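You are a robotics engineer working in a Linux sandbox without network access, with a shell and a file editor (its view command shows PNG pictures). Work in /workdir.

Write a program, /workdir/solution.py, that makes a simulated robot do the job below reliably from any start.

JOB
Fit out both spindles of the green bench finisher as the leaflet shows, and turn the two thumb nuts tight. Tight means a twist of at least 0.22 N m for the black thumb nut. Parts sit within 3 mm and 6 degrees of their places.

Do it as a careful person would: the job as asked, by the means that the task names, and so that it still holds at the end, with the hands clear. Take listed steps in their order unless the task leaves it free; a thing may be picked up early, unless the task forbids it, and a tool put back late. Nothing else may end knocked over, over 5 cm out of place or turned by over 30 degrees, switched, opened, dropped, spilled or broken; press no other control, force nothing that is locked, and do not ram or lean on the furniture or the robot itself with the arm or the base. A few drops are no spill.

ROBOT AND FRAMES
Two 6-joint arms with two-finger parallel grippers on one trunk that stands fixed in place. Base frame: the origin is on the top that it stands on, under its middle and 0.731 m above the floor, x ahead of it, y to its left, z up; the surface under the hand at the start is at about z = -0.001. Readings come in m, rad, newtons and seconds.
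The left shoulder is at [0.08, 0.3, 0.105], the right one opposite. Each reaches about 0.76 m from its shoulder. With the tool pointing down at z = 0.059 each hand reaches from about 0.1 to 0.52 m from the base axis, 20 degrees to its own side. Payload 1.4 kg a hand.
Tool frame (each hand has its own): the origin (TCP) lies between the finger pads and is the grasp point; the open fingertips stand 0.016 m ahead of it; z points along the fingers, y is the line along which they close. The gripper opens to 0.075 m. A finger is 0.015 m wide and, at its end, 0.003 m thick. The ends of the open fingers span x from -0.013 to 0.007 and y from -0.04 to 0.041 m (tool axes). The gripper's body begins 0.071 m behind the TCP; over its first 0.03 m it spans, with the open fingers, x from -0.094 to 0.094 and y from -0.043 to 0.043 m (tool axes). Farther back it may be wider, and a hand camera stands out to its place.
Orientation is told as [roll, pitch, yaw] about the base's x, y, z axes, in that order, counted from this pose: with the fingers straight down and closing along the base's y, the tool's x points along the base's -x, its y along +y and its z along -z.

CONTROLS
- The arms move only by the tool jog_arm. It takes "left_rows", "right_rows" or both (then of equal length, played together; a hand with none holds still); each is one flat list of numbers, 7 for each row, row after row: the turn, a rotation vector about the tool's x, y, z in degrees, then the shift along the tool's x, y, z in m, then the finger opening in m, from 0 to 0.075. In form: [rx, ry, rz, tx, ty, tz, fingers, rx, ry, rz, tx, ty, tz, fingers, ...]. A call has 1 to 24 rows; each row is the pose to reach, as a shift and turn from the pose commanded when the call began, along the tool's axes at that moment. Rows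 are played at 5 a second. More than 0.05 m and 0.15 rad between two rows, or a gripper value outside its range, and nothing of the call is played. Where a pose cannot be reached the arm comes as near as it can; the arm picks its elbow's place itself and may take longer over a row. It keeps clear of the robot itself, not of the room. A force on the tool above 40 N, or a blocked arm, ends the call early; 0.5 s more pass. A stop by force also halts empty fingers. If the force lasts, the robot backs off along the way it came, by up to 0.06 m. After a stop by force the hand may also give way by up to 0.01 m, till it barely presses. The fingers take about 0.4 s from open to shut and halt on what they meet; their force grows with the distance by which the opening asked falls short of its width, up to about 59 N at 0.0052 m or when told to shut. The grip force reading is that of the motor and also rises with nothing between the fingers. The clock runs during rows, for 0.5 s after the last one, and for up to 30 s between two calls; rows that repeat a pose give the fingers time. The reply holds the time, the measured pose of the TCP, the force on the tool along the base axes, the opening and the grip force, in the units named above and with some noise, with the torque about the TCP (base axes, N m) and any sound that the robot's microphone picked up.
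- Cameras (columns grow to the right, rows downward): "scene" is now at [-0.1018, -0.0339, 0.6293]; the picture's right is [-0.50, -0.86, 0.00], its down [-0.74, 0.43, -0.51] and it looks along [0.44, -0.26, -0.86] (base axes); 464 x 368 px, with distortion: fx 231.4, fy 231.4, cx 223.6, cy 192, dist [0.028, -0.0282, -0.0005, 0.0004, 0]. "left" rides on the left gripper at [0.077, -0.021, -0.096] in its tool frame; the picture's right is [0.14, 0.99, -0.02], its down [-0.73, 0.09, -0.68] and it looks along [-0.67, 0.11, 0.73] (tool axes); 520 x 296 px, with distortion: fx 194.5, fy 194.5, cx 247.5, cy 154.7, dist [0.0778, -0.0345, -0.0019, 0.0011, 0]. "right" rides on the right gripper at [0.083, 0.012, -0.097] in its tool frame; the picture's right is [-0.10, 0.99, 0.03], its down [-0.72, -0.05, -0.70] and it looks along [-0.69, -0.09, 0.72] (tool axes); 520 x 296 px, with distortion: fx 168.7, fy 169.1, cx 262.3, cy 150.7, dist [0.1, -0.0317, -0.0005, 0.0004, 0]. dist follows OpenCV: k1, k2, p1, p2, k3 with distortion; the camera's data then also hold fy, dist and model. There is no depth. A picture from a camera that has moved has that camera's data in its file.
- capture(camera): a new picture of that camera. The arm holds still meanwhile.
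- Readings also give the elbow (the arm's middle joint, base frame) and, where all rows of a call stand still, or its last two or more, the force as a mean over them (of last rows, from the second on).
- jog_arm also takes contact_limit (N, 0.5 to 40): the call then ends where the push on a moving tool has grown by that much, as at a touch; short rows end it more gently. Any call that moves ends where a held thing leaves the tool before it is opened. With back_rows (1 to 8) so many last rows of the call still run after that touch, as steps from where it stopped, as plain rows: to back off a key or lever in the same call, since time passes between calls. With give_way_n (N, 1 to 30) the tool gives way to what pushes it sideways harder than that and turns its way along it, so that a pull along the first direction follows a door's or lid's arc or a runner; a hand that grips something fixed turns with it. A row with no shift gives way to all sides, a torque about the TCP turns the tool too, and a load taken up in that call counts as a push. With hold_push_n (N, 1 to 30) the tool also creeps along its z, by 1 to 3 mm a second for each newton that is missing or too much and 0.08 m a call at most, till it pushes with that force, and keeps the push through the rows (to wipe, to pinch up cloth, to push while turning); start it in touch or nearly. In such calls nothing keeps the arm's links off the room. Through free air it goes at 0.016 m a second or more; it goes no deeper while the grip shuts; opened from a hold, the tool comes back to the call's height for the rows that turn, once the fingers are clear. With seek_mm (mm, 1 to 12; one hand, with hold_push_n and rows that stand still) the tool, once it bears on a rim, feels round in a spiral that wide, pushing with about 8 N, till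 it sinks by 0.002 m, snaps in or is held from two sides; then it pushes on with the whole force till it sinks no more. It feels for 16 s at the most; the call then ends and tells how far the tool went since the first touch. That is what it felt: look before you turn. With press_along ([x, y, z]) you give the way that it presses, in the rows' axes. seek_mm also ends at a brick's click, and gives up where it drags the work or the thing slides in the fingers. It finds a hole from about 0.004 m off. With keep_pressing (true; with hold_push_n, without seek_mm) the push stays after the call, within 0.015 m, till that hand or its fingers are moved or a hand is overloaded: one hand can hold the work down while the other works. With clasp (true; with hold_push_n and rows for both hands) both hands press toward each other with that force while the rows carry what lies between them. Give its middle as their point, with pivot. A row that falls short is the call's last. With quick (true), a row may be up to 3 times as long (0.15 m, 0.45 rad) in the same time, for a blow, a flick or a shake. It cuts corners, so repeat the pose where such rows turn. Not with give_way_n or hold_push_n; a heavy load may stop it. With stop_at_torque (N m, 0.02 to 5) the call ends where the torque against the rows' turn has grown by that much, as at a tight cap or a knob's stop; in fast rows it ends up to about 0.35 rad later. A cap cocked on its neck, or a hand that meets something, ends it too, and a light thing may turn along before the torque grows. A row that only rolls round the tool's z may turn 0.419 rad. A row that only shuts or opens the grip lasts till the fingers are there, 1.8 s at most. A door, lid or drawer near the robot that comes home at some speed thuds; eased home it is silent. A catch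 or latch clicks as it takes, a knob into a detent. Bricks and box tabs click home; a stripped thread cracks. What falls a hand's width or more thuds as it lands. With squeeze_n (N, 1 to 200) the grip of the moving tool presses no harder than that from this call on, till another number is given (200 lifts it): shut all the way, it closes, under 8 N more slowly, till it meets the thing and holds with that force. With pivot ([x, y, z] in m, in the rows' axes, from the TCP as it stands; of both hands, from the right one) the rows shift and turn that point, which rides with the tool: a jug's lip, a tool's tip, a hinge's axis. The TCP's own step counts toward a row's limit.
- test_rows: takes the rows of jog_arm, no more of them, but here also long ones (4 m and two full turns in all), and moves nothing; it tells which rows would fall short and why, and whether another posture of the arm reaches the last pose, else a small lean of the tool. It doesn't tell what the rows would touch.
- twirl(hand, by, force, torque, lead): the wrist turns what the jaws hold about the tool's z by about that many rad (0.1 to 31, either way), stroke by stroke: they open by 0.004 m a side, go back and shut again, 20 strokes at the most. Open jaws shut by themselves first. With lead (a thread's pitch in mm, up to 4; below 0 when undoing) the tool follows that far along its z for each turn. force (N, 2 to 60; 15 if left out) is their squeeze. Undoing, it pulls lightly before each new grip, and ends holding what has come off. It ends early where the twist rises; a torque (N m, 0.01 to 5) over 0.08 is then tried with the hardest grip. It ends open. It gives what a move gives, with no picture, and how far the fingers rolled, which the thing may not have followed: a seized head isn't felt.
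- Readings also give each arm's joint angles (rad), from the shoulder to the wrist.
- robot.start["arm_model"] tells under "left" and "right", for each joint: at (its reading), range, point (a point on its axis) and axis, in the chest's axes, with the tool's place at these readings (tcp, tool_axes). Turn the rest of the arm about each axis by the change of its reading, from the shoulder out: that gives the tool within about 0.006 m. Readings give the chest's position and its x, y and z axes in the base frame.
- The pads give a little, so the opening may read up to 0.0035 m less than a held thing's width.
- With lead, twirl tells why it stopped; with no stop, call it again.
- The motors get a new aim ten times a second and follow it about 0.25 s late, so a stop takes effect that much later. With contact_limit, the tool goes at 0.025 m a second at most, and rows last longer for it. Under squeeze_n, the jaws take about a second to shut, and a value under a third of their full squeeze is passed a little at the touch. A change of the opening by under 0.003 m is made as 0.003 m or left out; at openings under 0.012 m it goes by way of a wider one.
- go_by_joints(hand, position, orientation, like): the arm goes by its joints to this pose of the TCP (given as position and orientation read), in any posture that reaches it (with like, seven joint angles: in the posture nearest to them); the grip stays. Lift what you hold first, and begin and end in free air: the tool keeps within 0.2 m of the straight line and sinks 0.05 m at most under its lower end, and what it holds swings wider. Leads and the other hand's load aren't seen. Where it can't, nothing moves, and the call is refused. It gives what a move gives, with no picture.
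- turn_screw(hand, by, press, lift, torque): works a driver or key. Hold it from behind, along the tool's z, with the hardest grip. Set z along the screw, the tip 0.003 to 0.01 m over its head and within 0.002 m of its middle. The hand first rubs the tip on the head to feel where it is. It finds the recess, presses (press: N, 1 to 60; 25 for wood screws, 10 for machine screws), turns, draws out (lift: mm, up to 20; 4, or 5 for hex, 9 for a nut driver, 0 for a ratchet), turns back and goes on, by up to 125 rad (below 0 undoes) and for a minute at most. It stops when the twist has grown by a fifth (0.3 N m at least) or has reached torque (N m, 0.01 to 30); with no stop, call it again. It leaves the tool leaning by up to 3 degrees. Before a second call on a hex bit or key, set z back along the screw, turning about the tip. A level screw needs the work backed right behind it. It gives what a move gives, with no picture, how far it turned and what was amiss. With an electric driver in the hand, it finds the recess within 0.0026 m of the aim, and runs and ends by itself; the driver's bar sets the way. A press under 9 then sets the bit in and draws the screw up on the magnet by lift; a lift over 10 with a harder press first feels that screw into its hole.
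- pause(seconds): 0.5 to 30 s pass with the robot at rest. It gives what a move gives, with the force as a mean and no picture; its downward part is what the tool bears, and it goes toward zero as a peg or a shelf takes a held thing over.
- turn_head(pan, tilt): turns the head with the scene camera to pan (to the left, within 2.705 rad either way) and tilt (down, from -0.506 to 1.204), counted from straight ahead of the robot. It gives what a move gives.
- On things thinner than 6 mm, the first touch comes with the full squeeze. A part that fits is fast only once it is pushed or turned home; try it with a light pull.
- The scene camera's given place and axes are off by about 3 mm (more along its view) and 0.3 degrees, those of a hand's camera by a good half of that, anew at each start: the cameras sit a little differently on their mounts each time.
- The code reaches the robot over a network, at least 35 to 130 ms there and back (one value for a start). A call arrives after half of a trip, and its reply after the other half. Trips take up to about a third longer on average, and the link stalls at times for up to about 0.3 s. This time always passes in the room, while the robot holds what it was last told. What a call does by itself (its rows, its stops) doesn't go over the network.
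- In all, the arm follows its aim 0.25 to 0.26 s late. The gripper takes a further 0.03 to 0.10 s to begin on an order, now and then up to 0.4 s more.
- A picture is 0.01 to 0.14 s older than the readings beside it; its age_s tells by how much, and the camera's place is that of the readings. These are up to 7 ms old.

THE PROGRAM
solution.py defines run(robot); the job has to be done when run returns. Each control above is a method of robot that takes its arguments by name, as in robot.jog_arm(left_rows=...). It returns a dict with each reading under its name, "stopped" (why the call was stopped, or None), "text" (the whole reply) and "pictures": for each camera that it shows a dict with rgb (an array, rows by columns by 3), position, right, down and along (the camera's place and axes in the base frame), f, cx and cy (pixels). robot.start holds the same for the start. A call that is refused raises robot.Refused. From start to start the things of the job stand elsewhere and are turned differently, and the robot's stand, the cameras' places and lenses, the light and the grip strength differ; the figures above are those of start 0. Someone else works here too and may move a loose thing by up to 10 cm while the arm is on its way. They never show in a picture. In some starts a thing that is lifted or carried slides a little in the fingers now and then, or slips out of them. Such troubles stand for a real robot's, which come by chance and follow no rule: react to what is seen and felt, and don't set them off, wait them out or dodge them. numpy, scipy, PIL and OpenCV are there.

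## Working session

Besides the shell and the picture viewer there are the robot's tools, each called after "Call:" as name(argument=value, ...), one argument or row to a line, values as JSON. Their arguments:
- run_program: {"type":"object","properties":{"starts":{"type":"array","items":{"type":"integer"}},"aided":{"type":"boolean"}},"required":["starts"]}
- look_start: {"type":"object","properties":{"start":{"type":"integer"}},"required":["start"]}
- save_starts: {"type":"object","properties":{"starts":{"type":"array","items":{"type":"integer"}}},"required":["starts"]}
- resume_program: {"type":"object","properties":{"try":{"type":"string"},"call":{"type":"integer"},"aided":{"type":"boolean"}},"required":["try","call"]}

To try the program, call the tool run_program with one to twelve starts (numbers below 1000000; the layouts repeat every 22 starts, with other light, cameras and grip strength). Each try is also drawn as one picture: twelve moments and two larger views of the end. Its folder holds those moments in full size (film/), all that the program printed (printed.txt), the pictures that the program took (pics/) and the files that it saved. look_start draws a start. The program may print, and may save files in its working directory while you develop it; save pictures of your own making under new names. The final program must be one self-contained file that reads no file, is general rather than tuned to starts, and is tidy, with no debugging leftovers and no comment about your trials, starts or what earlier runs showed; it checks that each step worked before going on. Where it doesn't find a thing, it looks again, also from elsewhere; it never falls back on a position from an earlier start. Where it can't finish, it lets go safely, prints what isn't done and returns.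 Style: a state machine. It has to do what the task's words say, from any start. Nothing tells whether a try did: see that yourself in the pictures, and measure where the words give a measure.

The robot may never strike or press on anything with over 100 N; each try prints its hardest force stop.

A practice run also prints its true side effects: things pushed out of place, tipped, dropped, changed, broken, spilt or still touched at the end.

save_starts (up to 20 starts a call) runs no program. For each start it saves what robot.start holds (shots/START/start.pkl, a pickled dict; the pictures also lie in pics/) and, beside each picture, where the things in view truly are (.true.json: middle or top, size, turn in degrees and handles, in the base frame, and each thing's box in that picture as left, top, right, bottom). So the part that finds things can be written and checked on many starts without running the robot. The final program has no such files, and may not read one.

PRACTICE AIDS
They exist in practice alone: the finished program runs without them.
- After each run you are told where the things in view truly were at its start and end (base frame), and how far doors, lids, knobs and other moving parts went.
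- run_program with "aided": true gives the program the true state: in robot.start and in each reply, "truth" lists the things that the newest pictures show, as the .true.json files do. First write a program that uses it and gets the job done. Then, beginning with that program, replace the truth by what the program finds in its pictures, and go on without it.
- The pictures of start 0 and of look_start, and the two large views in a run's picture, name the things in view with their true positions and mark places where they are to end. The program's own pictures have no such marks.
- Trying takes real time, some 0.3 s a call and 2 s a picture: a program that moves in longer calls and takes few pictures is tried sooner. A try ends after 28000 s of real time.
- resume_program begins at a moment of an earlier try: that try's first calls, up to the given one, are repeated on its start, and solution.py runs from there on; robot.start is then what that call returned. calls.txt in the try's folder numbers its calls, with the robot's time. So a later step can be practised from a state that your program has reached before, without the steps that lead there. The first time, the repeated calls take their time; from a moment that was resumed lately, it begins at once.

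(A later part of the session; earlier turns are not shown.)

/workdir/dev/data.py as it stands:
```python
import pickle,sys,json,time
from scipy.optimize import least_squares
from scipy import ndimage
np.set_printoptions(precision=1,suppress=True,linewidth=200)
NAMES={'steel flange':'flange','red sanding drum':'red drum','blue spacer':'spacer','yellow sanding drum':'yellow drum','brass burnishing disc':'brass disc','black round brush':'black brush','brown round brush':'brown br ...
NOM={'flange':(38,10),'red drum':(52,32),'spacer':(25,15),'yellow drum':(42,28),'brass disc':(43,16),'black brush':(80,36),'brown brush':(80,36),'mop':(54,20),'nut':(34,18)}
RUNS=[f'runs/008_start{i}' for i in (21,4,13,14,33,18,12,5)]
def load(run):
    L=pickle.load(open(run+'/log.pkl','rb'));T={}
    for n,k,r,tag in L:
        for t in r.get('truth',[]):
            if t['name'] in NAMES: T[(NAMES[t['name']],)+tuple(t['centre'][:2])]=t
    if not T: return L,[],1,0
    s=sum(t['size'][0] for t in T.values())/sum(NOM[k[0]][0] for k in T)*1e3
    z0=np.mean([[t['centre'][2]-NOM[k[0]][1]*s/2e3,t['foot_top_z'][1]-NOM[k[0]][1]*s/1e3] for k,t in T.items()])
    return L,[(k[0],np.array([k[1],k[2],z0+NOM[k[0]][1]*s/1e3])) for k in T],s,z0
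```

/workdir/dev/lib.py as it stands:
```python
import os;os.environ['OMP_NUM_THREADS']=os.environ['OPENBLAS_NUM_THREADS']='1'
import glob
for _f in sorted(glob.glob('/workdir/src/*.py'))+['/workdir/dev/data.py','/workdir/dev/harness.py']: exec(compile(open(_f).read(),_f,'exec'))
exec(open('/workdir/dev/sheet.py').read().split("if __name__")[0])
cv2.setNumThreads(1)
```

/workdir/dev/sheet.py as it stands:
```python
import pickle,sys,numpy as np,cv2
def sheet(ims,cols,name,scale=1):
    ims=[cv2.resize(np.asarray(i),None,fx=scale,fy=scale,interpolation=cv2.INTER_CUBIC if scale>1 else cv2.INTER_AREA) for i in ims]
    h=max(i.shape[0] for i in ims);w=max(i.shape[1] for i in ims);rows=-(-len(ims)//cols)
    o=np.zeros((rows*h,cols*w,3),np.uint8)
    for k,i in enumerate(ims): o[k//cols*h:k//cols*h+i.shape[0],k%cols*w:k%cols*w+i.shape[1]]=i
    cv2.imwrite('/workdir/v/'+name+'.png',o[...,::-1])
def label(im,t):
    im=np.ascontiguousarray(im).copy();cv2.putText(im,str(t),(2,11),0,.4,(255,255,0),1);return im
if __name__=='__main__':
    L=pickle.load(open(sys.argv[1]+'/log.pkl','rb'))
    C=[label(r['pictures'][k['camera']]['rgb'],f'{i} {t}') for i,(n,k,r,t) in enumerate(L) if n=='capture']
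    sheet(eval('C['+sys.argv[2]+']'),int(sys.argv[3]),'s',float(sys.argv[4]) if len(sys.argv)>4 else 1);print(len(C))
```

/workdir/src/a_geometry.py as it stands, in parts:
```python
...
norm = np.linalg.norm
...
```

```bash
cd /workdir && cat src/d_arm.py; cat dev/harness.py; cat dev/t32.py; cat dev/rs.sh; cat mk.sh
```

```text
# ---------------------------------------------------------------- moving an arm

WIDE = 0.075
AMPLE = 0.03
SHOULDER, ELBOW = 1, 2
LEVERS = np.array([0.45, 0.45, 0.4, 0.33, 0.33, 0.3])


class Load(namedtuple("Load", "kind top axis")):
    """A part in the fingers, with the middle of its top face and its upward axis in tool axes."""

    @property
    def lean(self):
        return np.arctan2(-self.axis[0], -self.axis[2])


class Trouble(Exception):
    """A step did not work as planned."""


class Arm:
    """Drives one soft arm by its joint angles, making up for the joints' friction."""

    FRICTION = np.array([0.006, 0.021, 0.018, 0.024, 0.018, 0.017])

    def __init__(self, robot, hand):
        self.robot, self.hand = robot, hand
        self.rig = Rig(robot.start, hand)
        self.chain = self.rig.chain
        self.q = self.aim = self.chain.inverse(*read_pose(robot.start, hand))
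        self.opening, self.width = WIDE, robot.start[hand + "_width"]
        self.sense = np.zeros(6)
        self.rest = self.chain.posture([0.3 if hand == "left" else -0.1, 0.19, 0.26, 0, 0.5, 0])
        self.load = None
        self.twist = 0.0
        self.aim_known = self.surveyed = False

    def pose(self):
        return self.rig.pose(self.q, self.sense)

    def place_of(self, point, q=None):
        position, turn = self.rig.pose(self.q if q is None else q, self.sense)
        return position + turn @ point

    def reach(self, point, place, turn):
        """The angles that bring a point in tool axes to a place, with these tool axes."""
        return self.rig.angles(place - apply(turn, point), turn)

    def azimuth(self, place):
        return np.arctan2(place[1] - self.chain.base[1], place[0] - self.chain.base[0])

    def rows(self, aims):
        """Joint angles in the form that the robot takes."""
        (origin, axes), (position, turn) = self.chain.forward(self.aim), self.chain.forward(aims)
        numbers = [np.degrees(rotvec(axes.T @ turn)), (position - origin) @ axes, np.full(len(aims), self.opening)]
        return {self.hand + "_rows": np.column_stack(numbers).ravel().tolist()}

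    def stand_off(self, aims):
        """The robot bars some poses of a folded arm: moves these outward by the least that it accepts."""
        if aims[:, ELBOW].max() < 1.85:
            return aims
        position, turn = self.chain.forward(aims)
        for _ in range(10):
            barred = re.search(r"short: row ([\d, ]+) \(.*robot's body", self.robot.test_rows(**self.rows(aims))["text"])
            if not barred:
                break
            rows = [int(number) - 1 for number in barred[1].split(",")]
            position[rows] += 0.002 * rot(2, aims[rows, 0])[..., 0]
            aims, self.aim_known = self.chain.inverse(position, turn), False
        return aims

    def play(self, aims, opening=None, **options):
        """Commands these joint angles one after the other; returns why the robot stopped, if it did."""
        if np.isnan(aims).any():
            raise Trouble(f"the {self.hand} arm is too short")
        self.opening = self.opening if opening is None else float(np.clip(opening, 0, WIDE))
        aims = np.vstack([self.aim, np.clip(aims, self.chain.low + 0.004, self.chain.high - 0.004)])
        position, turn = self.chain.forward(aims)
        pieces = np.maximum(norm(np.diff(position, axis=0), axis=1) / 0.046,
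                            norm(rotvec(turn[1:] @ turn[:-1].transpose(0, 2, 1)), axis=1) / 0.14).astype(int) + 2
        aims = np.vstack([np.linspace(a, b, count)[1:] for a, b, count in zip(aims, aims[1:], pieces)])
        for first in range(0, len(aims), 24):
            rows = self.stand_off(aims[first:first + 24])
            reply = self.robot.jog_arm(**self.rows(rows), **options)
            q = self.chain.inverse(*read_pose(reply, self.hand))
            far = np.ptp(np.vstack([self.aim, rows]), axis=0) > 4 * self.FRICTION
            self.sense = np.clip(np.where(far, rows[-1] - q, self.sense * 0.003 + q - self.q) / 0.003, -1, 1)
            self.q, self.width = q, reply[self.hand + "_width"]
            self.twist = reply[self.hand + "_wrist_torque"][2]
            self.aim = rows[-1]
            if reply["stopped"] or "out of reach" in reply["text"]:
                self.aim, self.aim_known = q, False
                return reply["stopped"] or "short of its aim"
        return None

    def renew_aim(self):
        """After a stop the commanded pose is only roughly known: commands the present one anew, if there is room."""
        if not self.aim_known:
            position, turn = self.chain.forward(self.q)
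            with contextlib.suppress(self.robot.Refused):
                reply = self.robot.go_by_joints(hand=self.hand, position=position.tolist(),
                                                orientation=Rotation.from_matrix(turn @ DOWN).as_euler("xyz").tolist())
                self.aim, self.aim_known = self.q, not reply["stopped"]
                self.q = self.chain.inverse(*read_pose(reply, self.hand))

    def leading(self, path):
        """The commands that drag the joints along a path against their friction."""
        aims, aim, expected = [], self.aim, self.q
        for q in path:
            moving = np.abs(q - expected) > 0.002
            aim = np.where(moving, q + np.sign(q - expected) * self.FRICTION, aim)
            expected = np.where(moving, q, expected)
            aims.append(aim)
        return aims

    def command(self, aims, opening=None):
        stopped = self.play(aims, opening)
        if stopped:
            raise Trouble(f"the {self.hand} arm was {stopped}")

    def follow(self, path, opening=None):
        self.command(self.leading([*path, path[-1]]), opening)

    def lift(self, height):
        """Raises the hand straight up from wherever it is, leaning it outward as far as its wrist needs."""
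        position, turn = self.chain.forward(self.q)
        path = [self.q]
        while position[2] < height:
            position = position + UP * 0.01
            q = self.chain.inverse(position, turn)
            while q[3] > self.chain.high[3] - 0.04:
                tip = rot(2, q[0]) @ rot(1, -0.01) @ rot(2, -q[0])
                pivot = np.array([*position[:2], max(0.19, position[2])])
                position, turn = pivot + tip @ (position - pivot), tip @ turn
                q = self.chain.inverse(position, turn)
            path.append(q)
        self.follow(path)

    def nudge(self, change, least):
        """Moves the joints a little; a joint that sticks is pulled harder at each try."""
        way = np.sign(change) * (np.abs(change) > least)
        pull = np.clip((self.aim - self.q) * way, 0.8 * self.FRICTION, 3 * self.FRICTION)
        if way.any():
            self.command([np.where(way, self.q + way * pull + change, self.aim)] * 2)

    def settle(self, goal, within=0.002, tries=5):
        """Corrects the joints in free air until the tool is where the angles `goal` put it."""
        for _ in range(tries):
            if norm(self.chain.forward(goal)[0] - self.chain.forward(self.q)[0]) < within and np.abs(goal - self.q).max() < 0.02:
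                break
            self.nudge(0.8 * (goal - self.q), [0.002, 0.004, 0.004, 0.006, 0.006, 0.01])

    def rates(self, point):
        """How fast a point in tool axes moves with each joint."""
        return (self.place_of(point, self.q + 1e-4 * np.eye(6)) - self.place_of(point)) / 1e-4

    def landing(self, point, level):
        """The angles at which a point in tool axes meets a nearby level when the shoulder alone moves."""
        return self.q + np.eye(6)[SHOULDER] * (level - self.place_of(point)[2]) / self.rates(point)[SHOULDER, 2]

    def dip(self, point, level):
        """Brings a point in tool axes to a nearby level by the shoulder alone, while friction holds the other joints."""
        rows = int(abs(level - self.place_of(point)[2]) / 0.003) + 2
        self.follow(np.linspace(self.q, self.landing(point, level), rows)[1:])

    def take_aim(self, point, target, within=0.0005):
        """Swings the wrist until a point in tool axes will land on `target`."""
        for _ in range(6):
            if norm(self.place_of(point, self.landing(point, target[2])) - target) < within:
                break
            change = np.zeros(6)
            change[3:5] = np.linalg.solve(self.rates(point)[[3, 4, SHOULDER]].T, target - self.place_of(point))[:2]
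            self.nudge(np.clip(0.7 * change, -0.04, 0.04), 2.5 * within)

    def grip(self, opening, **options):
        return self.play([self.aim] * 3, opening, **options)


class Planner:
    """Keeps an arm, and what it holds, clear of everything on the bench."""

    def __init__(self, bench, arms):
        self.bench, self.arms = bench, arms
        self.random = np.random.default_rng(0)

    def obstacles(self, arm, but_parts=(), but_side=None):
        """All that one arm has to keep clear of while the other one rests."""
        bench = self.bench
        found = [bench.body(), bench.leaflet, bench.rack, bench.clutter, *bench.bounds(),
                 Post(UP * 0.12, 0.058), Post(UP * 0.75, 0.035)]
        for other in self.arms.values():
            found.append(Box(other.chain.base * [1, 1, 0], np.eye(3), np.array([0.039, 0.106, 0.018])))
            if other is not arm:
                found += [Post(point + UP * 0.06, 0.08) for point in other.chain.skeleton(other.rest)[0]]
        for side in {0, 1} - {but_side}:
            found += bench.stack(side) + [Post(bench.spindle(side), 0.008)]
        for part in bench.loose():
            if part not in but_parts:
                found += bench.shape(part.kind, bench.top(part))
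        return found

    def hand_spheres(self, arm, opening, load):
        """Spheres (x, y, z, radius) in tool axes that cover the gripper, its camera and its load."""
        camera = arm.rig.eye + arm.rig.eye_axes @ [0.007, 0.012, -0.016]
        points = gripper_clouds(opening)
        if load:
            rim = unit(np.cross(load.axis, spokes(16))) * self.bench.scale
            points += [load.top + rim * load.kind.radius - load.axis * load.kind.height * self.bench.scale * share
                       for share in (0.4, 1.0)]
        return np.vstack([np.pad(np.vstack(points), ((0, 0), (0, 1))), [[*camera, 0.022]],
                          np.linspace([-0.01, 0, -0.12, 0.009], [camera[0], camera[1], -0.12, 0.009], 7),
                          np.linspace([-0.08, -0.02, -0.1, 0.016], [-0.08, 0.02, -0.1, 0.016], 3),
                          np.linspace([-0.044, 0, -0.11, 0.034], [-0.044, 0, -0.18, 0.034], 4)])

    @staticmethod
    def link_spheres(arm, q):
        """Middles of spheres of radius 0.04 along the upper arm, the forearm and the wrist's motor."""
        points, _ = arm.chain.skeleton(q)
        outward = (rot(2, q[..., 0]) @ rot(1, q[..., 1:4].sum(axis=-1)))[..., 0] * -0.07
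        points[..., 4, :] = points[..., 3, :] + outward
        share = np.linspace(0.2, 1, 5)[:, None]
        return (points[..., :-1, None, :] * (1 - share) + points[..., 1:, None, :] * share).reshape(q.shape[:-1] + (20, 3))

    def clearance(self, arm, q, obstacles, opening=None, load=None):
        """For each row of joint angles, the least gap to the obstacles, counted up to AMPLE."""
        spheres = self.hand_spheres(arm, arm.width if opening is None else opening, load)
        q = np.nan_to_num(q)
        position, turn = arm.rig.pose(q)
        hand = position[:, None] + spheres[:, :3] @ turn.transpose(0, 2, 1)
        points = np.concatenate([hand, self.link_spheres(arm, q)[:, 2:]], axis=1)
        radii = np.pad(spheres[:, 3], (0, 18), constant_values=0.04)
        may_touch = np.pad(np.clip(spheres[:, 2] + 0.02, 0, 0.02), (0, 18))
        gaps = np.minimum(points[..., 2] - self.bench.table + may_touch - radii, AMPLE)
        low = points[..., 2] - radii < self.bench.table + 0.045 + AMPLE
        low_points, low_radii = points[low], np.broadcast_to(radii, low.shape)[low]
        for obstacle in obstacles:
            near = obstacle.distance(points[:, ::-3]).min(axis=1) < AMPLE + 0.08
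            if isinstance(obstacle, Post) and obstacle.top[2] < self.bench.table + 0.045 and near.any():
                gaps[low] = np.minimum(gaps[low], obstacle.distance(low_points) - low_radii)
            else:
                gaps[near] = np.minimum(gaps[near], obstacle.distance(points[near]) - radii)
        return np.minimum(gaps.min(axis=1), self.own_clearance(arm, q, spheres))

    @staticmethod
    def own_clearance(arm, q, spheres):
        """The gap between the hand and the space round its own foot and upper arm that the robot keeps it from."""
        joints, turn = arm.chain.skeleton(q)
        hand = joints[:, 4:] + spheres[:, :3] @ turn.transpose(0, 2, 1)
        foot = Box(arm.chain.base * [1, 1, 0], np.eye(3), np.array([0.015, 0.083, 0.047])).distance(hand) - 0.021
        upper, reach = unit(joints[:, 1:2] - joints[:, :1]), hand - joints[:, :1]
        beside = norm(reach - upper * np.maximum(np.sum(reach * upper, axis=2, keepdims=True), 0), axis=2) - 0.042
        return np.min(np.minimum(foot, beside) - spheres[:, 3], axis=1)

    def level_ways(self, arm, goal):
        """Ways within the joints' ranges on which a load stays level, the shortest and lowest first."""
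        first, last, count = arm.chain.polar(arm.q), arm.chain.polar(goal), 1500
        shares = np.sort(np.clip(self.random.uniform(-0.5, 1.5, (count, 3, 3)), 0, 1), axis=1)[..., [0, 0, 1, 2, 0, 0]]
        detours = self.random.normal([0, -0.01, 0.04, 0, 0, 0], [0.25, 0.06, 0.04, 0.2, 0, 0], (count, 3, 6))
        vias = shares * (last - first) + detours * np.linspace(0, 1, count)[:, None, None]
        corners = first + np.concatenate([0 * vias[:, :1], vias, 0 * vias[:, :1] + last - first], axis=1)
        polar = np.linspace(corners[:, :-1], corners[:, 1:], 8, axis=2).reshape(count, -1, 6)
        ways = arm.chain.posture(polar)
        slack = arm.chain.slack(ways)
        good = slack.min(axis=1) >= min(0.02, slack[0, 0], slack[0, -1]) - 0.005
        cost = np.sum(norm(np.diff(ways[good], axis=1) * LEVERS, axis=2) * (0.15 + polar[good, 1:, 2]), axis=1)
        return ways[good][np.argsort(cost)[:400]]

    def any_ways(self, arm, goal):
        """Ways by the joints, with ever wider detours."""
        shares = np.sort(np.clip(self.random.uniform(-0.4, 1.4, (200, 2, 1)), 0.03, 0.97), axis=1)
        detours = self.random.normal([0, -0.5, -0.1, 0.1, 0, 0], [0.15, 0.3, 0.3, 0.3, 0.2, 0.3], (200, 2, 6))
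        vias = arm.q + shares * (goal - arm.q) + detours * np.minimum(np.arange(200) / 30, 1)[:, None, None]
        vias = np.clip(vias, arm.chain.low + 0.03, arm.chain.high - 0.03)
        return [np.vstack([arm.q, pair, goal]) for pair in vias if pair[:, 1].min() > -0.75]

    def route(self, arm, goal, opening):
        """Joint angles, row by row, that lead freely to `goal`, slower where there is little room."""
        obstacles = self.obstacles(arm)
        ends = self.clearance(arm, np.array([arm.q, goal]), obstacles, opening, arm.load) - 0.003
        for ways, margin in itertools.product([self.level_ways, self.any_ways][not arm.load:], (0.022, 0.012)):
            for corners in ways(arm, goal):
                lengths = np.cumsum(norm(np.diff(corners, axis=0, prepend=corners[:1]) * LEVERS, axis=1) + 1e-6)
                along = np.linspace(0, lengths[-1], int(lengths[-1] / 0.015) + 3)
                path = resample(corners, lengths, along)
                wanted = np.minimum(margin, np.minimum(ends[0] + 0.08 * along, ends[1] + 0.08 * along[::-1]))
                if (self.clearance(arm, path[::5], obstacles, opening, arm.load) >= wanted[::5]).all():
                    room = self.clearance(arm, path, obstacles, opening, arm.load)
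                    if (room >= wanted).all():
                        pace = np.clip(2 * ndimage.minimum_filter1d(room, 5), 0.012, 0.032 if arm.load else 0.045)
                        rows = np.cumsum(np.diff(along, prepend=0) / pace)
                        return resample(path, rows, np.linspace(0, rows[-1], int(rows[-1]) + 2)[1:])
        raise Trouble("no free way for the arm")

    def travel(self, arm, goal, opening=None):
        arm.renew_aim()
        arm.follow(self.route(arm, goal, opening), opening)



import pickle, time, os, sys, copyreg, traceback
np.set_printoptions(precision=1, suppress=True, linewidth=200)
cv2.setNumThreads(1)
def kind_named(n): return [k for k in KINDS if k.name==n][0]
class _P(pickle.Pickler):
    def persistent_id(s,o):
        if isinstance(o,Rec): return ('robot',)
        if isinstance(o,Kind): return ('kind',o.name)
        if isinstance(o,type) and globals().get(o.__name__) is o and o.__name__!='Rotation': return ('cls',o.__name__)
class _U(pickle.Unpickler):
    robot=None
    def persistent_load(s,p): return s.robot if p[0]=='robot' else kind_named(p[1]) if p[0]=='kind' else globals()[p[1]]
def restore(path,robot=None):
    u=_U(open(path,'rb'));u.robot=robot;return u.load()
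class Rec:
    def __init__(s, robot):
        s.r=robot; s.start=robot.start; s.Refused=robot.Refused; s.log=[('start',{},robot.start,'')]; s.tag=''; s.n=0; s.seen=[]
    def __getattr__(s,n):
        f=getattr(s.r,n)
        def g(**k):
            r=f(**k); s.n+=1; r['_fn']=[x.name for x in traceback.extract_stack()[-6:-1]]
            s.log.append((n,k,r,s.tag)); return r
        return g
    def save(s):
        pickle.dump(s.log,open('log.pkl','wb'))
    def mark(s,job,name):
        _P(open(f'job{s.n}.pkl','wb')).dump(job); print('== checkpoint',name,s.n)
def overlay(job,v,centre,rings,text,half=45,zoom=4):
    c=np.clip(v.project(centre).round().astype(int),half,np.array(v.rgb.shape[1::-1])-half)-half
    im=cv2.resize(v.rgb[c[1]:c[1]+2*half,c[0]:c[0]+2*half],None,fx=zoom,fy=zoom,interpolation=cv2.INTER_CUBIC)
    for (p,r),col in zip(rings,[(255,0,0),(0,255,0),(0,128,255),(255,255,0)]*3):
        for u in v.project(p+spokes(12)*r): cv2.circle(im,tuple(((u-c+.5)*zoom).astype(int).tolist()),1,col,-1)
    cv2.putText(im,str(text),(2,11),0,.4,(255,255,0),1);job.robot.seen.append(im)
def save_seen(robot,cols=4):
    ims=robot.seen
    if not ims: return
    h=max(i.shape[0] for i in ims);w=max(i.shape[1] for i in ims);o=np.zeros((-(-len(ims)//cols)*h,cols*w,3),np.uint8)
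    for k,i in enumerate(ims): o[k//cols*h:k//cols*h+i.shape[0],k%cols*w:k%cols*w+i.shape[1]]=i
    cv2.imwrite('seen.png',o[...,::-1])
def drive(robot,path=None,first='prepare',extra=None,stop=None,quiet=True):
    robot=Rec(robot);out=sys.stdout;sys.stdout=open('out.txt','w') if quiet else out
    try:
        if path: job=restore('/workdir/runs/%s/job%d.pkl'%path,robot);robot.n=path[1]
        else: job=Job(robot)
        import types;fresh=Job(types.SimpleNamespace(start=pickle.load(open('/workdir/shots/0/start.pkl','rb'))))
        for a,b in((job,fresh),(job.bench,fresh.bench),(job.arm,fresh.arm),(job.arms['left'],fresh.arms['left'])):
            for k,v in vars(b).items(): vars(a).setdefault(k,v)
        state=getattr(job,first) if first else None
        while state:
            robot.tag=state.__name__
            try: state=state()
            except (Trouble,robot.Refused) as t:
                print('TROUBLE',robot.n,end=' ');state=job.react(state,t);SUM.append(f'!{robot.n} {robot.tag}: {str(t)[:90]}')
                if job.troubles>8: raise
            if state is None or state.__name__=='choose': _P(open(f'job{robot.n}.pkl','wb')).dump(job);print('@',robot.n,end=' ')
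            if stop and stop(job): break
        if extra: extra(job,robot)
    except Exception: traceback.print_exc(file=sys.stdout);SUM.append(traceback.format_exc()[-300:]);_P(open(f'job{robot.n}.pkl','wb')).dump(job);print('@',robot.n)
    finally: sys.stdout.flush();sys.stdout=out;print('left',len(job.steps_left),job.slack_nut,*SUM,sep='; ');robot.save();save_seen(robot,6);_P(open('kept.pkl','wb')).dump(KEPT)
KEPT=[]
def keep(*a):
    import copy;KEPT.append([copy.copy(x) for x in a])
def TRUE(job,kind=None,side=None):
    r=job.robot.log[-1][2];p=job.arm.pose()[0]
    T=[t for t in r.get('truth',[]) if norm(np.array(t['centre'])-p)<.06 and kind.name.split()[-1] in t['name']]
    if not T: return ''
    t=min(T,key=lambda t:norm(np.array(t['centre'])-p));return (np.array(t['centre'])*1e3).round().astype(int).tolist(),t['tilt'],t['yaw']
SUM=[]
def DEBUG(*a): print(*[round(float(x),2) if isinstance(x,(float,np.floating)) else x for x in a if x is not None])
exec(open('dev/lib.py').read())
run=sys.argv[1];L=pickle.load(open(f'runs/{run}/log.pkl','rb'));name=sys.argv[2]
for i in range(int(sys.argv[3]),int(sys.argv[4])+1):
    f,k,r,tag=L[i];h='left' if 'left_rows' in k or 'left' in (k.get('hand'),k.get('camera')) else 'right'
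    if h+'_position' not in r: print(' ',i,f,r['text'][:90] if f=='test_rows' else '');continue
    p=np.array(r[h+'_position'])
    T=sorted([t for t in r.get('truth',[]) if name in t['name']],key=lambda t:norm(np.array(t['centre'])-p))[:1]
    print(' ',i,'/'.join(r['_fn'][-4:-2]),len(k.get(h+'_rows',[]))//7,(p*1e3).round().astype(int),'F',np.round(r[h+'_ft_force']).astype(int),'w',round(r[h+'_width']*1e3,1),*[((np.array(t['centre'])*1e3).round().astype(int).tolist(),t['tilt']) for t in T],(r['stopped'] or '')[:70],r.get('sound') or '')
#!/bin/sh
# summary of a batch
for d in /workdir/runs/$1_start*; do echo "$(basename $d): $(tail -1 $d/printed.txt | cut -c1-${2:-420})"; done
#!/bin/sh
cd /workdir; if [ -n "$1" ]; then cat src/*.py dev/harness.py dev/$1.py > solution.py; else cat src/*.py | grep -v '^ *DEBUG(' > solution.py; fi; python -m py_compile solution.py
```

```bash
cd /workdir && cat runs/026_start1029/printed.txt | cut -c1-1500; cat > dev/t36.py <<'EOF'
exec(open('dev/lib.py').read())
run=sys.argv[1];L=pickle.load(open(f'runs/{run}/log.pkl','rb'));name=sys.argv[2]
last={}
for i,(f,k,r,tag) in enumerate(L):
    for t in r.get('truth',[]):
        if name in t['name']:
            c=np.array(t['centre']);key=t['name']
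            if key not in last or norm(last[key]-c)>0.008:
                print(i,tag,f,t['name'],(c*1e3).round().astype(int),t['tilt']);last[key]=c
EOF
python dev/t36.py 026_start1029 spacer | head -70
```

```text
left; 0; None; !352 pick: the spacer is not where it was; !356 pick: the spacer is not where it was
0  start blue spacer [591 -53   0] 0
0  start blue spacer [ 467 -231    0] 0
0  start blue spacer [ 176 -359    0] 0
1 prepare jog_arm blue spacer [591 -53   0] 0
1 prepare jog_arm blue spacer [ 467 -231    0] 0
1 prepare jog_arm blue spacer [ 176 -359    0] 0
2 prepare jog_arm blue spacer [591 -53   0] 0
2 prepare jog_arm blue spacer [ 467 -231    0] 0
2 prepare jog_arm blue spacer [ 176 -359    0] 0
3 prepare jog_arm blue spacer [591 -53   0] 0
3 prepare jog_arm blue spacer [ 467 -231    0] 0
3 prepare jog_arm blue spacer [ 176 -359    0] 0
4 prepare jog_arm blue spacer [591 -53   0] 0
4 prepare jog_arm blue spacer [ 467 -231    0] 0
4 prepare jog_arm blue spacer [ 176 -359    0] 0
5 prepare turn_head blue spacer [591 -53   0] 0
5 prepare turn_head blue spacer [ 467 -231    0] 0
5 prepare turn_head blue spacer [ 176 -359    0] 0
6 prepare capture blue spacer [591 -53   0] 0
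6 prepare capture blue spacer [ 467 -231    0] 0
6 prepare capture blue spacer [ 176 -359    0] 0
7 prepare jog_arm blue spacer [591 -53   0] 0
7 prepare jog_arm blue spacer [ 467 -231    0] 0
7 prepare jog_arm blue spacer [ 176 -359    0] 0
8 prepare capture blue spacer [591 -53   0] 0
8 prepare capture blue spacer [ 467 -231    0] 0
8 prepare capture blue spacer [ 176 -359    0] 0
9 prepare jog_arm blue spacer [591 -53   0] 0
9 prepare jog_arm blue spacer [ 467 -231    0] 0
9 prepare jog_arm blue spacer [ 176 -359    0] 0
10 prepare capture blue spacer [591 -53   0] 0
10 prepare capture blue spacer [ 467 -231    0] 0
10 prepare capture blue spacer [ 176 -359    0] 0
11 survey go_by_joints blue spacer [591 -53   0] 0
11 survey go_by_joints blue spacer [ 467 -231    0] 0
11 survey go_by_joints blue spacer [ 176 -359    0] 0
12 survey jog_arm blue spacer [591 -53   0] 0
12 survey jog_arm blue spacer [ 467 -231    0] 0
12 survey jog_arm blue spacer [ 176 -359    0] 0
13 survey capture blue spacer [591 -53   0] 0
13 survey capture blue spacer [ 467 -231    0] 0
13 survey capture blue spacer [ 176 -359    0] 0
14 survey jog_arm blue spacer [591 -53   0] 0
14 survey jog_arm blue spacer [ 467 -231    0] 0
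14 survey jog_arm blue spacer [ 176 -359    0] 0
15 survey capture blue spacer [591 -53   0] 0
15 survey capture blue spacer [ 467 -231    0] 0
15 survey capture blue spacer [ 176 -359    0] 0
16 survey jog_arm blue spacer [591 -53   0] 0
16 survey jog_arm blue spacer [ 467 -231    0] 0
16 survey jog_arm blue spacer [ 176 -359    0] 0
17 survey capture blue spacer [591 -53   0] 0
17 survey capture blue spacer [ 467 -231    0] 0
17 survey capture blue spacer [ 176 -359    0] 0
18 survey jog_arm blue spacer [591 -53   0] 0
18 survey jog_arm blue spacer [ 467 -231    0] 0
18 survey jog_arm blue spacer [ 176 -359    0] 0
19 survey capture blue spacer [591 -53   0] 0
19 survey capture blue spacer [ 467 -231    0] 0
19 survey capture blue spacer [ 176 -359    0] 0
20 survey jog_arm blue spacer [591 -53   0] 0
20 survey jog_arm blue spacer [ 467 -231    0] 0
20 survey jog_arm blue spacer [ 176 -359    0] 0
21 survey capture blue spacer [591 -53   0] 0
21 survey capture blue spacer [ 467 -231    0] 0
21 survey capture blue spacer [ 176 -359    0] 0
22 survey jog_arm blue spacer [591 -53   0] 0
22 survey jog_arm blue spacer [ 467 -231    0] 0
22 survey jog_arm blue spacer [ 176 -359    0] 0
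23 survey capture blue spacer [591 -53   0] 0Traceback (most recent call last):
  File "/workdir/dev/t36.py", line 9, in <module>
    print(i,tag,f,t['name'],(c*1e3).round().astype(int),t['tilt']);last[key]=c
    ~~~~~^^^^^^^^^^^^^^^^^^^^^^^^^^^^^^^^^^^^^^^^^^^^^^^^^^^^^^^^^
BrokenPipeError: [Errno 32] Broken pipe
```

```bash
cd /workdir && cat > dev/t36.py <<'EOF'
exec(open('dev/lib.py').read())
run=sys.argv[1];L=pickle.load(open(f'runs/{run}/log.pkl','rb'));name=sys.argv[2]
a,b=(int(x) for x in sys.argv[3:5]) if len(sys.argv)>3 else (0,9999)
seen=[]
for i,(f,k,r,tag) in enumerate(L):
    for t in r.get('truth',[]):
        if name in t['name']:
            c=np.array(t['centre'])
            if not any(norm(s-c)<0.006 for s in seen):
                seen.append(c)
                if a<=i<=b: print(i,tag,f,'/'.join(r.get('_fn',[])[-4:-2]),t['name'],(c*1e3).round().astype(int),t['tilt'],r.get('sound') or '')
EOF
python dev/t36.py 026_start1029 spacer | head -50
```

```text
0  start  blue spacer [591 -53   0] 0 
0  start  blue spacer [ 467 -231    0] 0 
0  start  blue spacer [ 176 -359    0] 0 
213 pick jog_arm back_out/follow blue spacer [ 179 -361   71] 1 
214 carry jog_arm travel/follow blue spacer [ 326 -334  225] 13 
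215 carry jog_arm travel/follow blue spacer [ 381 -278  211] 1 
223 thread jog_arm dip/follow blue spacer [ 384 -277  193] 4 
224 thread jog_arm lower/follow blue spacer [ 382 -276  183] 1 
225 slide_down jog_arm lower/follow blue spacer [ 382 -277  153] 1 
226 slide_down jog_arm lower/follow blue spacer [ 382 -277  122] 1 
227 slide_down jog_arm lower/follow blue spacer [ 382 -277  101] 1 
232 pick jog_arm travel/follow blue spacer [ 444 -217    5] 90 
238 pick jog_arm back_out/follow blue spacer [ 467 -229   65] 1 
239 set_down jog_arm travel/follow blue spacer [ 301 -152   70] 0 
241 set_down jog_arm set_down/follow blue spacer [ 301 -152    1] 0 
252 carry jog_arm travel/follow blue spacer [ 384 -241  226] 45 
253 carry jog_arm travel/follow blue spacer [ 394 -418  216] 1 
255 thread jog_arm settle/nudge blue spacer [ 392 -418  206] 1 
263 thread jog_arm dip/follow blue spacer [ 394 -421  192] 4 
264 thread jog_arm lower/follow blue spacer [ 392 -419  185] 1 
265 slide_down jog_arm lower/follow blue spacer [ 393 -421  159] 1 
266 slide_down jog_arm lower/follow blue spacer [ 393 -421  129] 1 
341 pick jog_arm back_out/follow blue spacer [540 -38  38] 1 
342 set_down jog_arm travel/follow blue spacer [328 -56  56] 1 
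343 set_down jog_arm set_down/follow blue spacer [331 -60   0] 1 
351 pick jog_arm travel/follow blue spacer [350 -51   0] 0 
352 pick capture drive/pick blue spacer [385 -32   0] 0 
353 pick jog_arm travel/follow blue spacer [406 -21   0] 0 
363 pick jog_arm back_out/follow blue spacer [406 -20  62] 1 
364 carry jog_arm travel/follow blue spacer [ 334 -211  225] 37 
371 slide_down jog_arm lower/follow blue spacer [ 381 -277  164] 4 
372 slide_down jog_arm lower/follow blue spacer [ 382 -277  143] 4 
373 slide_down jog_arm slide_down/let_go blue spacer [ 381 -276  129] 0 
```

```bash
cd /workdir && cat > dev/t37.py <<'EOF'
exec(open('dev/lib.py').read())
run=sys.argv[1];L=pickle.load(open(f'runs/{run}/log.pkl','rb'));name=sys.argv[2]
for i in range(int(sys.argv[3]),int(sys.argv[4])+1):
    f,k,r,tag=L[i];h='right'
    print(i,tag,f,'/'.join(r['_fn'][-4:-2]),round(r.get('clock',0),1),(np.array(r.get(h+'_position',[0]))*1e3).round().astype(int),'F',np.round(r.get(h+'_ft_force',[0])).astype(int),'w',round(r.get(h+'_width',0)*1e3,1),[((np.array(t['centre'])*1e3).round().astype(int).tolist(),t['tilt']) for t in r.get('truth',[]) if name in t['name']],r.get('stopped'),r.get('sound') or '')
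EOF
python dev/t37.py 026_start1029 spacer 224 236; python - <<'EOF'
import pickle
L=pickle.load(open('/workdir/runs/026_start1029/log.pkl','rb'))
for i in (228,229,230,231,232): print(i,L[i][2]['text'][:600].replace('\n',' | '));print()
EOF
```

```text
224 thread jog_arm lower/follow 385.3 [ 383 -285  193] F [3 2 3] w 23.7 [([591, -53, 0], 0), ([467, -231, 0], 0), ([382, -276, 183], 1)] None 
225 slide_down jog_arm lower/follow 387.6 [ 383 -284  163] F [6 2 3] w 23.7 [([591, -53, 0], 0), ([467, -231, 0], 0), ([382, -277, 153], 1)] None 
226 slide_down jog_arm lower/follow 389.1 [ 383 -285  132] F [0 1 2] w 23.7 [([591, -53, 0], 0), ([467, -231, 0], 0), ([382, -277, 122], 1)] None 
227 slide_down jog_arm lower/follow 390.8 [ 383 -285  110] F [0 2 4] w 23.7 [([591, -53, 0], 0), ([467, -231, 0], 0), ([382, -277, 101], 1)] None 
228 slide_down jog_arm slide_down/let_go 392.2 [ 384 -286  110] F [1 1 4] w 38.7 [([591, -53, 0], 0), ([467, -231, 0], 0), ([382, -277, 101], 1)] None 
229 slide_down jog_arm back_out/follow 394.8 [ 383 -284  223] F [-4  0 -4] w 38.7 [([591, -53, 0], 0), ([467, -231, 0], 0), ([384, -277, 118], 0)] None 
230 verify jog_arm travel/follow 395.8 [ 382 -284  225] F [ 0 -1 -3] w 38.7 [([591, -53, 0], 0), ([467, -231, 0], 0), ([384, -277, 125], 0)] None 
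231 verify capture run/drive 0 [0] F [0] w 0.0 [([591, -53, 0], 0), ([467, -231, 0], 0), ([384, -277, 126], 0)] None 
232 pick jog_arm travel/follow 403.8 [ 368 -288  271] F [-4  0 -5] w 66.6 [([591, -53, 0], 0), ([468, -230, 0], 0), ([444, -217, 5], 90)] None 
233 pick jog_arm travel/follow 407.4 [ 469 -230   80] F [-3  0  1] w 66.6 [([591, -53, 0], 0), ([468, -230, 0], 0), ([444, -219, 4], 90)] None 
234 pick capture drive/pick 0 [0] F [0] w 0.0 [([591, -53, 0], 0), ([468, -230, 0], 0), ([444, -219, 4], 90)] None 
235 pick jog_arm pick/follow 409.5 [ 466 -229   35] F [0 0 3] w 38.7 [([591, -53, 0], 0), ([468, -230, 0], 0), ([444, -219, 4], 90)] None 
236 pick jog_arm pick/follow 411.3 [ 468 -230   12] F [0 0 3] w 38.7 [([591, -53, 0], 0), ([468, -230, 0], 0), ([444, -219, 4], 90)] None 
228 clock: 392.2 | left_position: [0.2401, 0.3559, 0.2616] | left_orientation: [0.007, -0.52, 0.296] | left_ft_force: [0.1, -1.2, 3.8] | left_mean force: [0.83, -0.91, 2.81] | left_wrist_torque: [-0.06, 0.04, -0.04] | left_width: 0.075 | left_grip_force: 0.0 | left_joint angles: [-0.295, -0.454, 0.0, 1.63, 1.447, 1.578, 0.002] | left_elbow: [-0.0322, 0.272, 0.3422] | right_position: [0.3845, -0.2861, 0.1104] | right_orientation: [-0.007, 0.399, 2.274] | right_ft_force: [0.9, 1.3, 4.0] | right_mean force: [0.37, 1.52, 3.94] | right_wrist_torque: [0.02, 0.16, 0.05] | right_width: 0.0387 | right_grip_force: 0.1 | right_joint angles: 

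229 clock: 394.8 | left_position: [0.2401, 0.3559, 0.2616] | left_orientation: [0.007, -0.52, 0.296] | left_ft_force: [1.2, -0.9, 3.0] | left_wrist_torque: [-0.14, 0.09, 0.03] | left_width: 0.075 | left_grip_force: 0.2 | left_joint angles: [-0.295, -0.454, 0.0, 1.63, 1.445, 1.578, 0.002] | left_elbow: [-0.0322, 0.272, 0.3422] | right_position: [0.3834, -0.2844, 0.2232] | right_orientation: [-0.016, 0.382, 2.276] | right_ft_force: [-4.2, -0.5, -4.2] | right_wrist_torque: [0.0, -0.14, -0.07] | right_width: 0.0387 | right_grip_force: 0.1 | right_joint angles: [0.347, -0.016, 0.0, 1.566, 1.436, 1.922, -1.96] | right_elbow: [0.075, -

230 clock: 395.8 | left_position: [0.2401, 0.3559, 0.2616] | left_orientation: [0.007, -0.52, 0.296] | left_ft_force: [0.5, -0.7, 2.9] | left_wrist_torque: [-0.11, 0.04, 0.05] | left_width: 0.075 | left_grip_force: 0.0 | left_joint angles: [-0.295, -0.454, 0.0, 1.63, 1.445, 1.578, 0.002] | left_elbow: [-0.0322, 0.272, 0.3422] | right_position: [0.3824, -0.2843, 0.2253] | right_orientation: [-0.014, 0.389, 2.278] | right_ft_force: [0.5, -0.6, -3.3] | right_wrist_torque: [0.12, -0.04, 0.09] | right_width: 0.0387 | right_grip_force: 0.1 | right_joint angles: [0.353, -0.017, 0.0, 1.562, 1.443, 1.93, -1.955] | right_elbow: [0.0739, -

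231 taken

232 clock: 403.8 | left_position: [0.2401, 0.3559, 0.2616] | left_orientation: [0.007, -0.52, 0.296] | left_ft_force: [0.0, -2.3, 3.0] | left_wrist_torque: [-0.11, 0.09, 0.0] | left_width: 0.075 | left_grip_force: 0.0 | left_joint angles: [-0.295, -0.454, 0.0, 1.63, 1.445, 1.578, 0.002] | left_elbow: [-0.0322, 0.272, 0.3422] | right_position: [0.3685, -0.288, 0.2706] | right_orientation: [-0.509, -0.384, 0.849] | right_ft_force: [-3.9, -0.4, -4.9] | right_wrist_torque: [-0.11, 0.15, 0.03] | right_width: 0.0666 | right_grip_force: 0.0 | right_joint angles: [0.229, -0.154, 0.0, 1.484, 1.216, 1.778, -0.583] | right_elbow: [0.04, -0
```

```bash
cd /workdir && python - <<'EOF'
import pickle,numpy as np
L=pickle.load(open('/workdir/runs/026_start1029/log.pkl','rb'))
for i in (160,161,162,163,164,165,166,167,170,200,222,226,227,228,229,230,231,232,233,234,240,290,293,376):
    r=L[i][2]
    print(i,L[i][3],r.get('clock'),[(t['name'],(np.array(t['centre'])*1e3).round().astype(int).tolist(),t['tilt'],t['yaw']) for t in r.get('truth',[]) if abs(t['centre'][0]-.383)<.01 and abs(t['centre'][1]+.277)<.01])
print(L[232][2]['text'][600:])
print([t for t in L[228][2]['truth'] if 'spacer' in t['name'] or 'red' in t['name']])
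EOF
ls runs/026_start1029/pics | head -80 | tr '\n' ' '
```

```text
160 slide_down None [('red sanding drum', [381, -276, 106], 1, -137.0), ('steel flange', [382, -277, 56], 0, 18.0)]
161 slide_down 291.9 [('red sanding drum', [381, -276, 77], 1, -137.0), ('steel flange', [382, -277, 56], 0, 18.0)]
162 slide_down None [('red sanding drum', [381, -276, 77], 1, -137.0), ('steel flange', [382, -277, 56], 0, 18.0)]
163 slide_down 293.4 [('red sanding drum', [382, -276, 77], 0, -137.0), ('steel flange', [382, -277, 56], 0, 18.0)]
164 slide_down None [('red sanding drum', [382, -276, 77], 0, -137.0), ('steel flange', [382, -277, 56], 0, 18.0)]
165 slide_down 296.6 [('red sanding drum', [382, -276, 77], 0, -137.0), ('steel flange', [382, -277, 56], 0, 18.0)]
166 verify 297.6 [('red sanding drum', [382, -276, 77], 0, -137.0), ('steel flange', [382, -277, 56], 0, 18.0)]
167 verify None [('red sanding drum', [382, -276, 77], 0, -137.0), ('steel flange', [382, -277, 56], 0, 18.0)]
170 pick 313.6 [('red sanding drum', [382, -276, 77], 0, -137.0), ('steel flange', [382, -277, 56], 0, 18.0)]
200 slide_down 349.9 [('red sanding drum', [382, -276, 77], 0, -137.0), ('steel flange', [382, -277, 56], 0, 18.0)]
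222 thread 381.7 [('red sanding drum', [382, -276, 77], 0, -137.0), ('blue spacer', [380, -278, 208], 1, 79.0), ('steel flange', [382, -277, 56], 0, 18.0)]
226 slide_down 389.1 [('red sanding drum', [382, -276, 77], 0, -137.0), ('blue spacer', [382, -277, 122], 1, 79.0), ('steel flange', [382, -277, 56], 0, 18.0)]
227 slide_down 390.8 [('red sanding drum', [381, -276, 77], 0, -137.0), ('blue spacer', [382, -277, 101], 1, 79.0), ('steel flange', [381, -277, 56], 0, 18.0)]
228 slide_down 392.2 [('red sanding drum', [382, -276, 77], 1, -138.0), ('blue spacer', [382, -277, 101], 1, 78.0), ('steel flange', [382, -277, 56], 1, 18.0)]
229 slide_down 394.8 [('red sanding drum', [381, -276, 77], 0, -138.0), ('blue spacer', [384, -277, 118], 0, 87.0), ('steel flange', [382, -277, 56], 0, 18.0)]
230 verify 395.8 [('red sanding drum', [381, -276, 77], 0, -138.0), ('blue spacer', [384, -277, 125], 0, 87.0), ('steel flange', [382, -277, 56], 0, 18.0)]
231 verify None [('red sanding drum', [381, -276, 77], 0, -138.0), ('blue spacer', [384, -277, 126], 0, 87.0), ('steel flange', [382, -277, 56], 0, 18.0)]
232 pick 403.8 [('red sanding drum', [381, -276, 77], 0, -138.0), ('steel flange', [382, -277, 56], 0, 18.0)]
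233 pick 407.4 [('red sanding drum', [381, -276, 77], 0, -138.0), ('steel flange', [382, -277, 56], 0, 18.0)]
234 pick None [('red sanding drum', [381, -276, 77], 0, -138.0), ('steel flange', [382, -277, 56], 0, 18.0)]
240 set_down None [('red sanding drum', [381, -276, 77], 0, -138.0), ('steel flange', [382, -277, 56], 0, 18.0)]
290 slide_down 505.3 [('red sanding drum', [381, -276, 77], 0, -138.0), ('yellow sanding drum', [382, -277, 107], 0, -44.0), ('steel flange', [381, -277, 56], 0, 18.0)]
293 verify None [('red sanding drum', [381, -276, 77], 0, -138.0), ('yellow sanding drum', [382, -277, 107], 0, -44.0), ('steel flange', [381, -277, 56], 0, 18.0)]
376 verify None [('red sanding drum', [381, -276, 77], 0, -138.0), ('blue spacer', [381, -276, 129], 0, -5.0), ('yellow sanding drum', [382, -277, 107], 0, -44.0), ('steel flange', [381, -277, 56], 0, 18.0)]
.305, 0.3659]
right joints allow a turn about the tool's z of: [2.793, -1.571]
chest position: [0.0, -0.0, 0.1049]
chest axes: [[1.0, 0.0, 0.0], [0.0, 1.0, 0.0], [0.0, 0.0, 1.0]]
head pan, tilt: [-0.45, 0.951]
[{'name': 'red sanding drum', 'centre': [0.382, -0.276, 0.077], 'size': [0.052, 0.052, 0.032], 'yaw': -138.0, 'tilt': 1, 'foot_top_z': [0.06, 0.094]}, {'name': 'blue spacer', 'centre': [0.591, -0.053, 0.0], 'size': [0.025, 0.025, 0.015], 'yaw': 148.0, 'tilt': 0, 'foot_top_z': [-0.007, 0.008]}, {'name': 'blue spacer', 'centre': [0.467, -0.231, 0.0], 'size': [0.025, 0.025, 0.015], 'yaw': 158.0, 'tilt': 0, 'foot_top_z': [-0.007, 0.008]}, {'name': 'blue spacer', 'centre': [0.382, -0.277, 0.101], 'size': [0.025, 0.025, 0.015], 'yaw': 78.0, 'tilt': 1, 'foot_top_z': [0.093, 0.109]}]
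000_left.json 000_left.png 000_right.json 000_right.png 000_scene.json 000_scene.png 008_scene.json 008_scene.png 011_scene.json 011_scene.png 013_scene.json 013_scene.png 017_right.json 017_right.png 020_right.json 020_right.png 022_right.json 022_right.png 025_right.json 025_right.png 027_right.json 027_right.png 030_right.json 030_right.png 034_right.json 034_right.png 038_right.json 038_right.png 041_right.json 041_right.png 043_right.json 043_right.png 046_right.json 046_right.png 048_right.json 048_right.png 051_right.json 051_right.png 061_right.json 061_right.png 083_right.json 083_right.png 089_right.json 089_right.png 110_right.json 110_right.png 125_right.json 125_right.png 128_right.json 128_right.png 144_right.json 144_right.png 161_right.json 161_right.png 165_right.json 165_right.png 173_right.json 173_right.png 195_right.json 195_right.png 200_right.json 200_right.png 217_right.json 217_right.png 233_right.json 233_right.png 237_right.json 237_right.png 248_right.json 248_right.png 264_right.json 264_right.png 268_right.json 268_right.png 282_right.json 282_right.png 289_right.json 289_right.png 307_right.json 307_right.png 
```

```bash
cd /workdir && cat > dev/t38.py <<'EOF'
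exec(open('dev/lib.py').read())
import glob
tot=0
for d in sorted(sum([glob.glob(f'runs/{n}_start*') for n in sys.argv[1:]],[])):
    try: L=pickle.load(open(d+'/log.pkl','rb'))
    except Exception: continue
    for i,(f,k,r,tag) in enumerate(L):
        if tag=='slide_down' and 'let_go' in r['_fn'] and f=='jog_arm' and 'truth' in r:
            p=np.array(r['right_position']);T=[t for t in r['truth'] if 'foot_top_z' in t and t['size'][0]<.08 and norm(np.array(t['centre'][:2])-p[:2])<.03]
            if not T: continue
            t=max(T,key=lambda t:t['centre'][2]);c=np.array(t['centre']);tot+=1
            tr=[]
            for j in range(i+1,min(i+8,len(L))):
                U=[u for u in L[j][2].get('truth',[]) if u['name']==t['name'] and norm(np.array(u['centre'][:2])-c[:2])<.02]
                if U: u=max(U,key=lambda t:t['centre'][2]);tr.append((np.array(u['centre'])-c)*1e3)
            tr=np.array(tr)
            if len(tr) and 'nut' not in t['name'] and (tr[:,2].max()>2.5 or np.ptp(tr[:,2])>1.5): print(d,i,t['name'],tr.round().astype(int).tolist())
print(tot)
EOF
python dev/t38.py 015 016 017 018 019 020 021 022 023 024 025 026
```

```text
runs/023_start10 479 steel flange [[0, 0, 0], [0, 0, 0], [0, 0, 0], [0, 0, 0], [0, 0, 0], [0, 0, 0], [0, 0, -113]]
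runs/025_start23 478 steel flange [[0, 0, 0], [0, 0, 0], [0, 0, 0], [0, 0, 0], [0, 0, 0], [0, -1, -111], [0, -1, -111]]
runs/025_start35 467 steel flange [[0, 0, 0], [0, 0, 0], [0, 0, 0], [0, 0, 0], [0, 0, -123], [0, 0, -123], [0, 0, -123]]
runs/026_start1013 558 steel flange [[0, 0, 0], [0, 0, 0], [0, 0, 0], [0, 0, 0], [0, 0, 0], [0, 0, -111], [0, 0, -111]]
runs/026_start1015 376 blue spacer [[0, 0, 0], [0, 0, 0], [0, 0, 0], [0, 0, 0], [0, 0, -46], [0, 0, -46], [0, 0, -46]]
runs/026_start1018 537 steel flange [[0, 0, 0], [0, 0, 0], [0, 0, 0], [0, 0, 0], [0, 0, 0], [0, 0, 0], [0, 0, -113]]
runs/026_start1029 228 blue spacer [[2, 0, 17], [2, 0, 24], [2, 0, 25]]
runs/026_start1032 390 blue spacer [[0, 0, 0], [0, 0, 0], [0, 0, 0], [0, 0, 0], [1, -1, -42], [1, -1, -42], [1, -1, -42]]
runs/026_start1033 445 blue spacer [[0, 0, 0], [0, 0, 0], [0, 0, 0], [0, 0, 0], [0, 0, 0], [0, 0, -47], [0, 0, -47]]
runs/026_start1033 507 steel flange [[0, 0, 0], [0, 0, 0], [0, 0, 0], [0, 0, 0], [0, 0, 0], [1, 1, -124], [1, 1, -124]]
481
```

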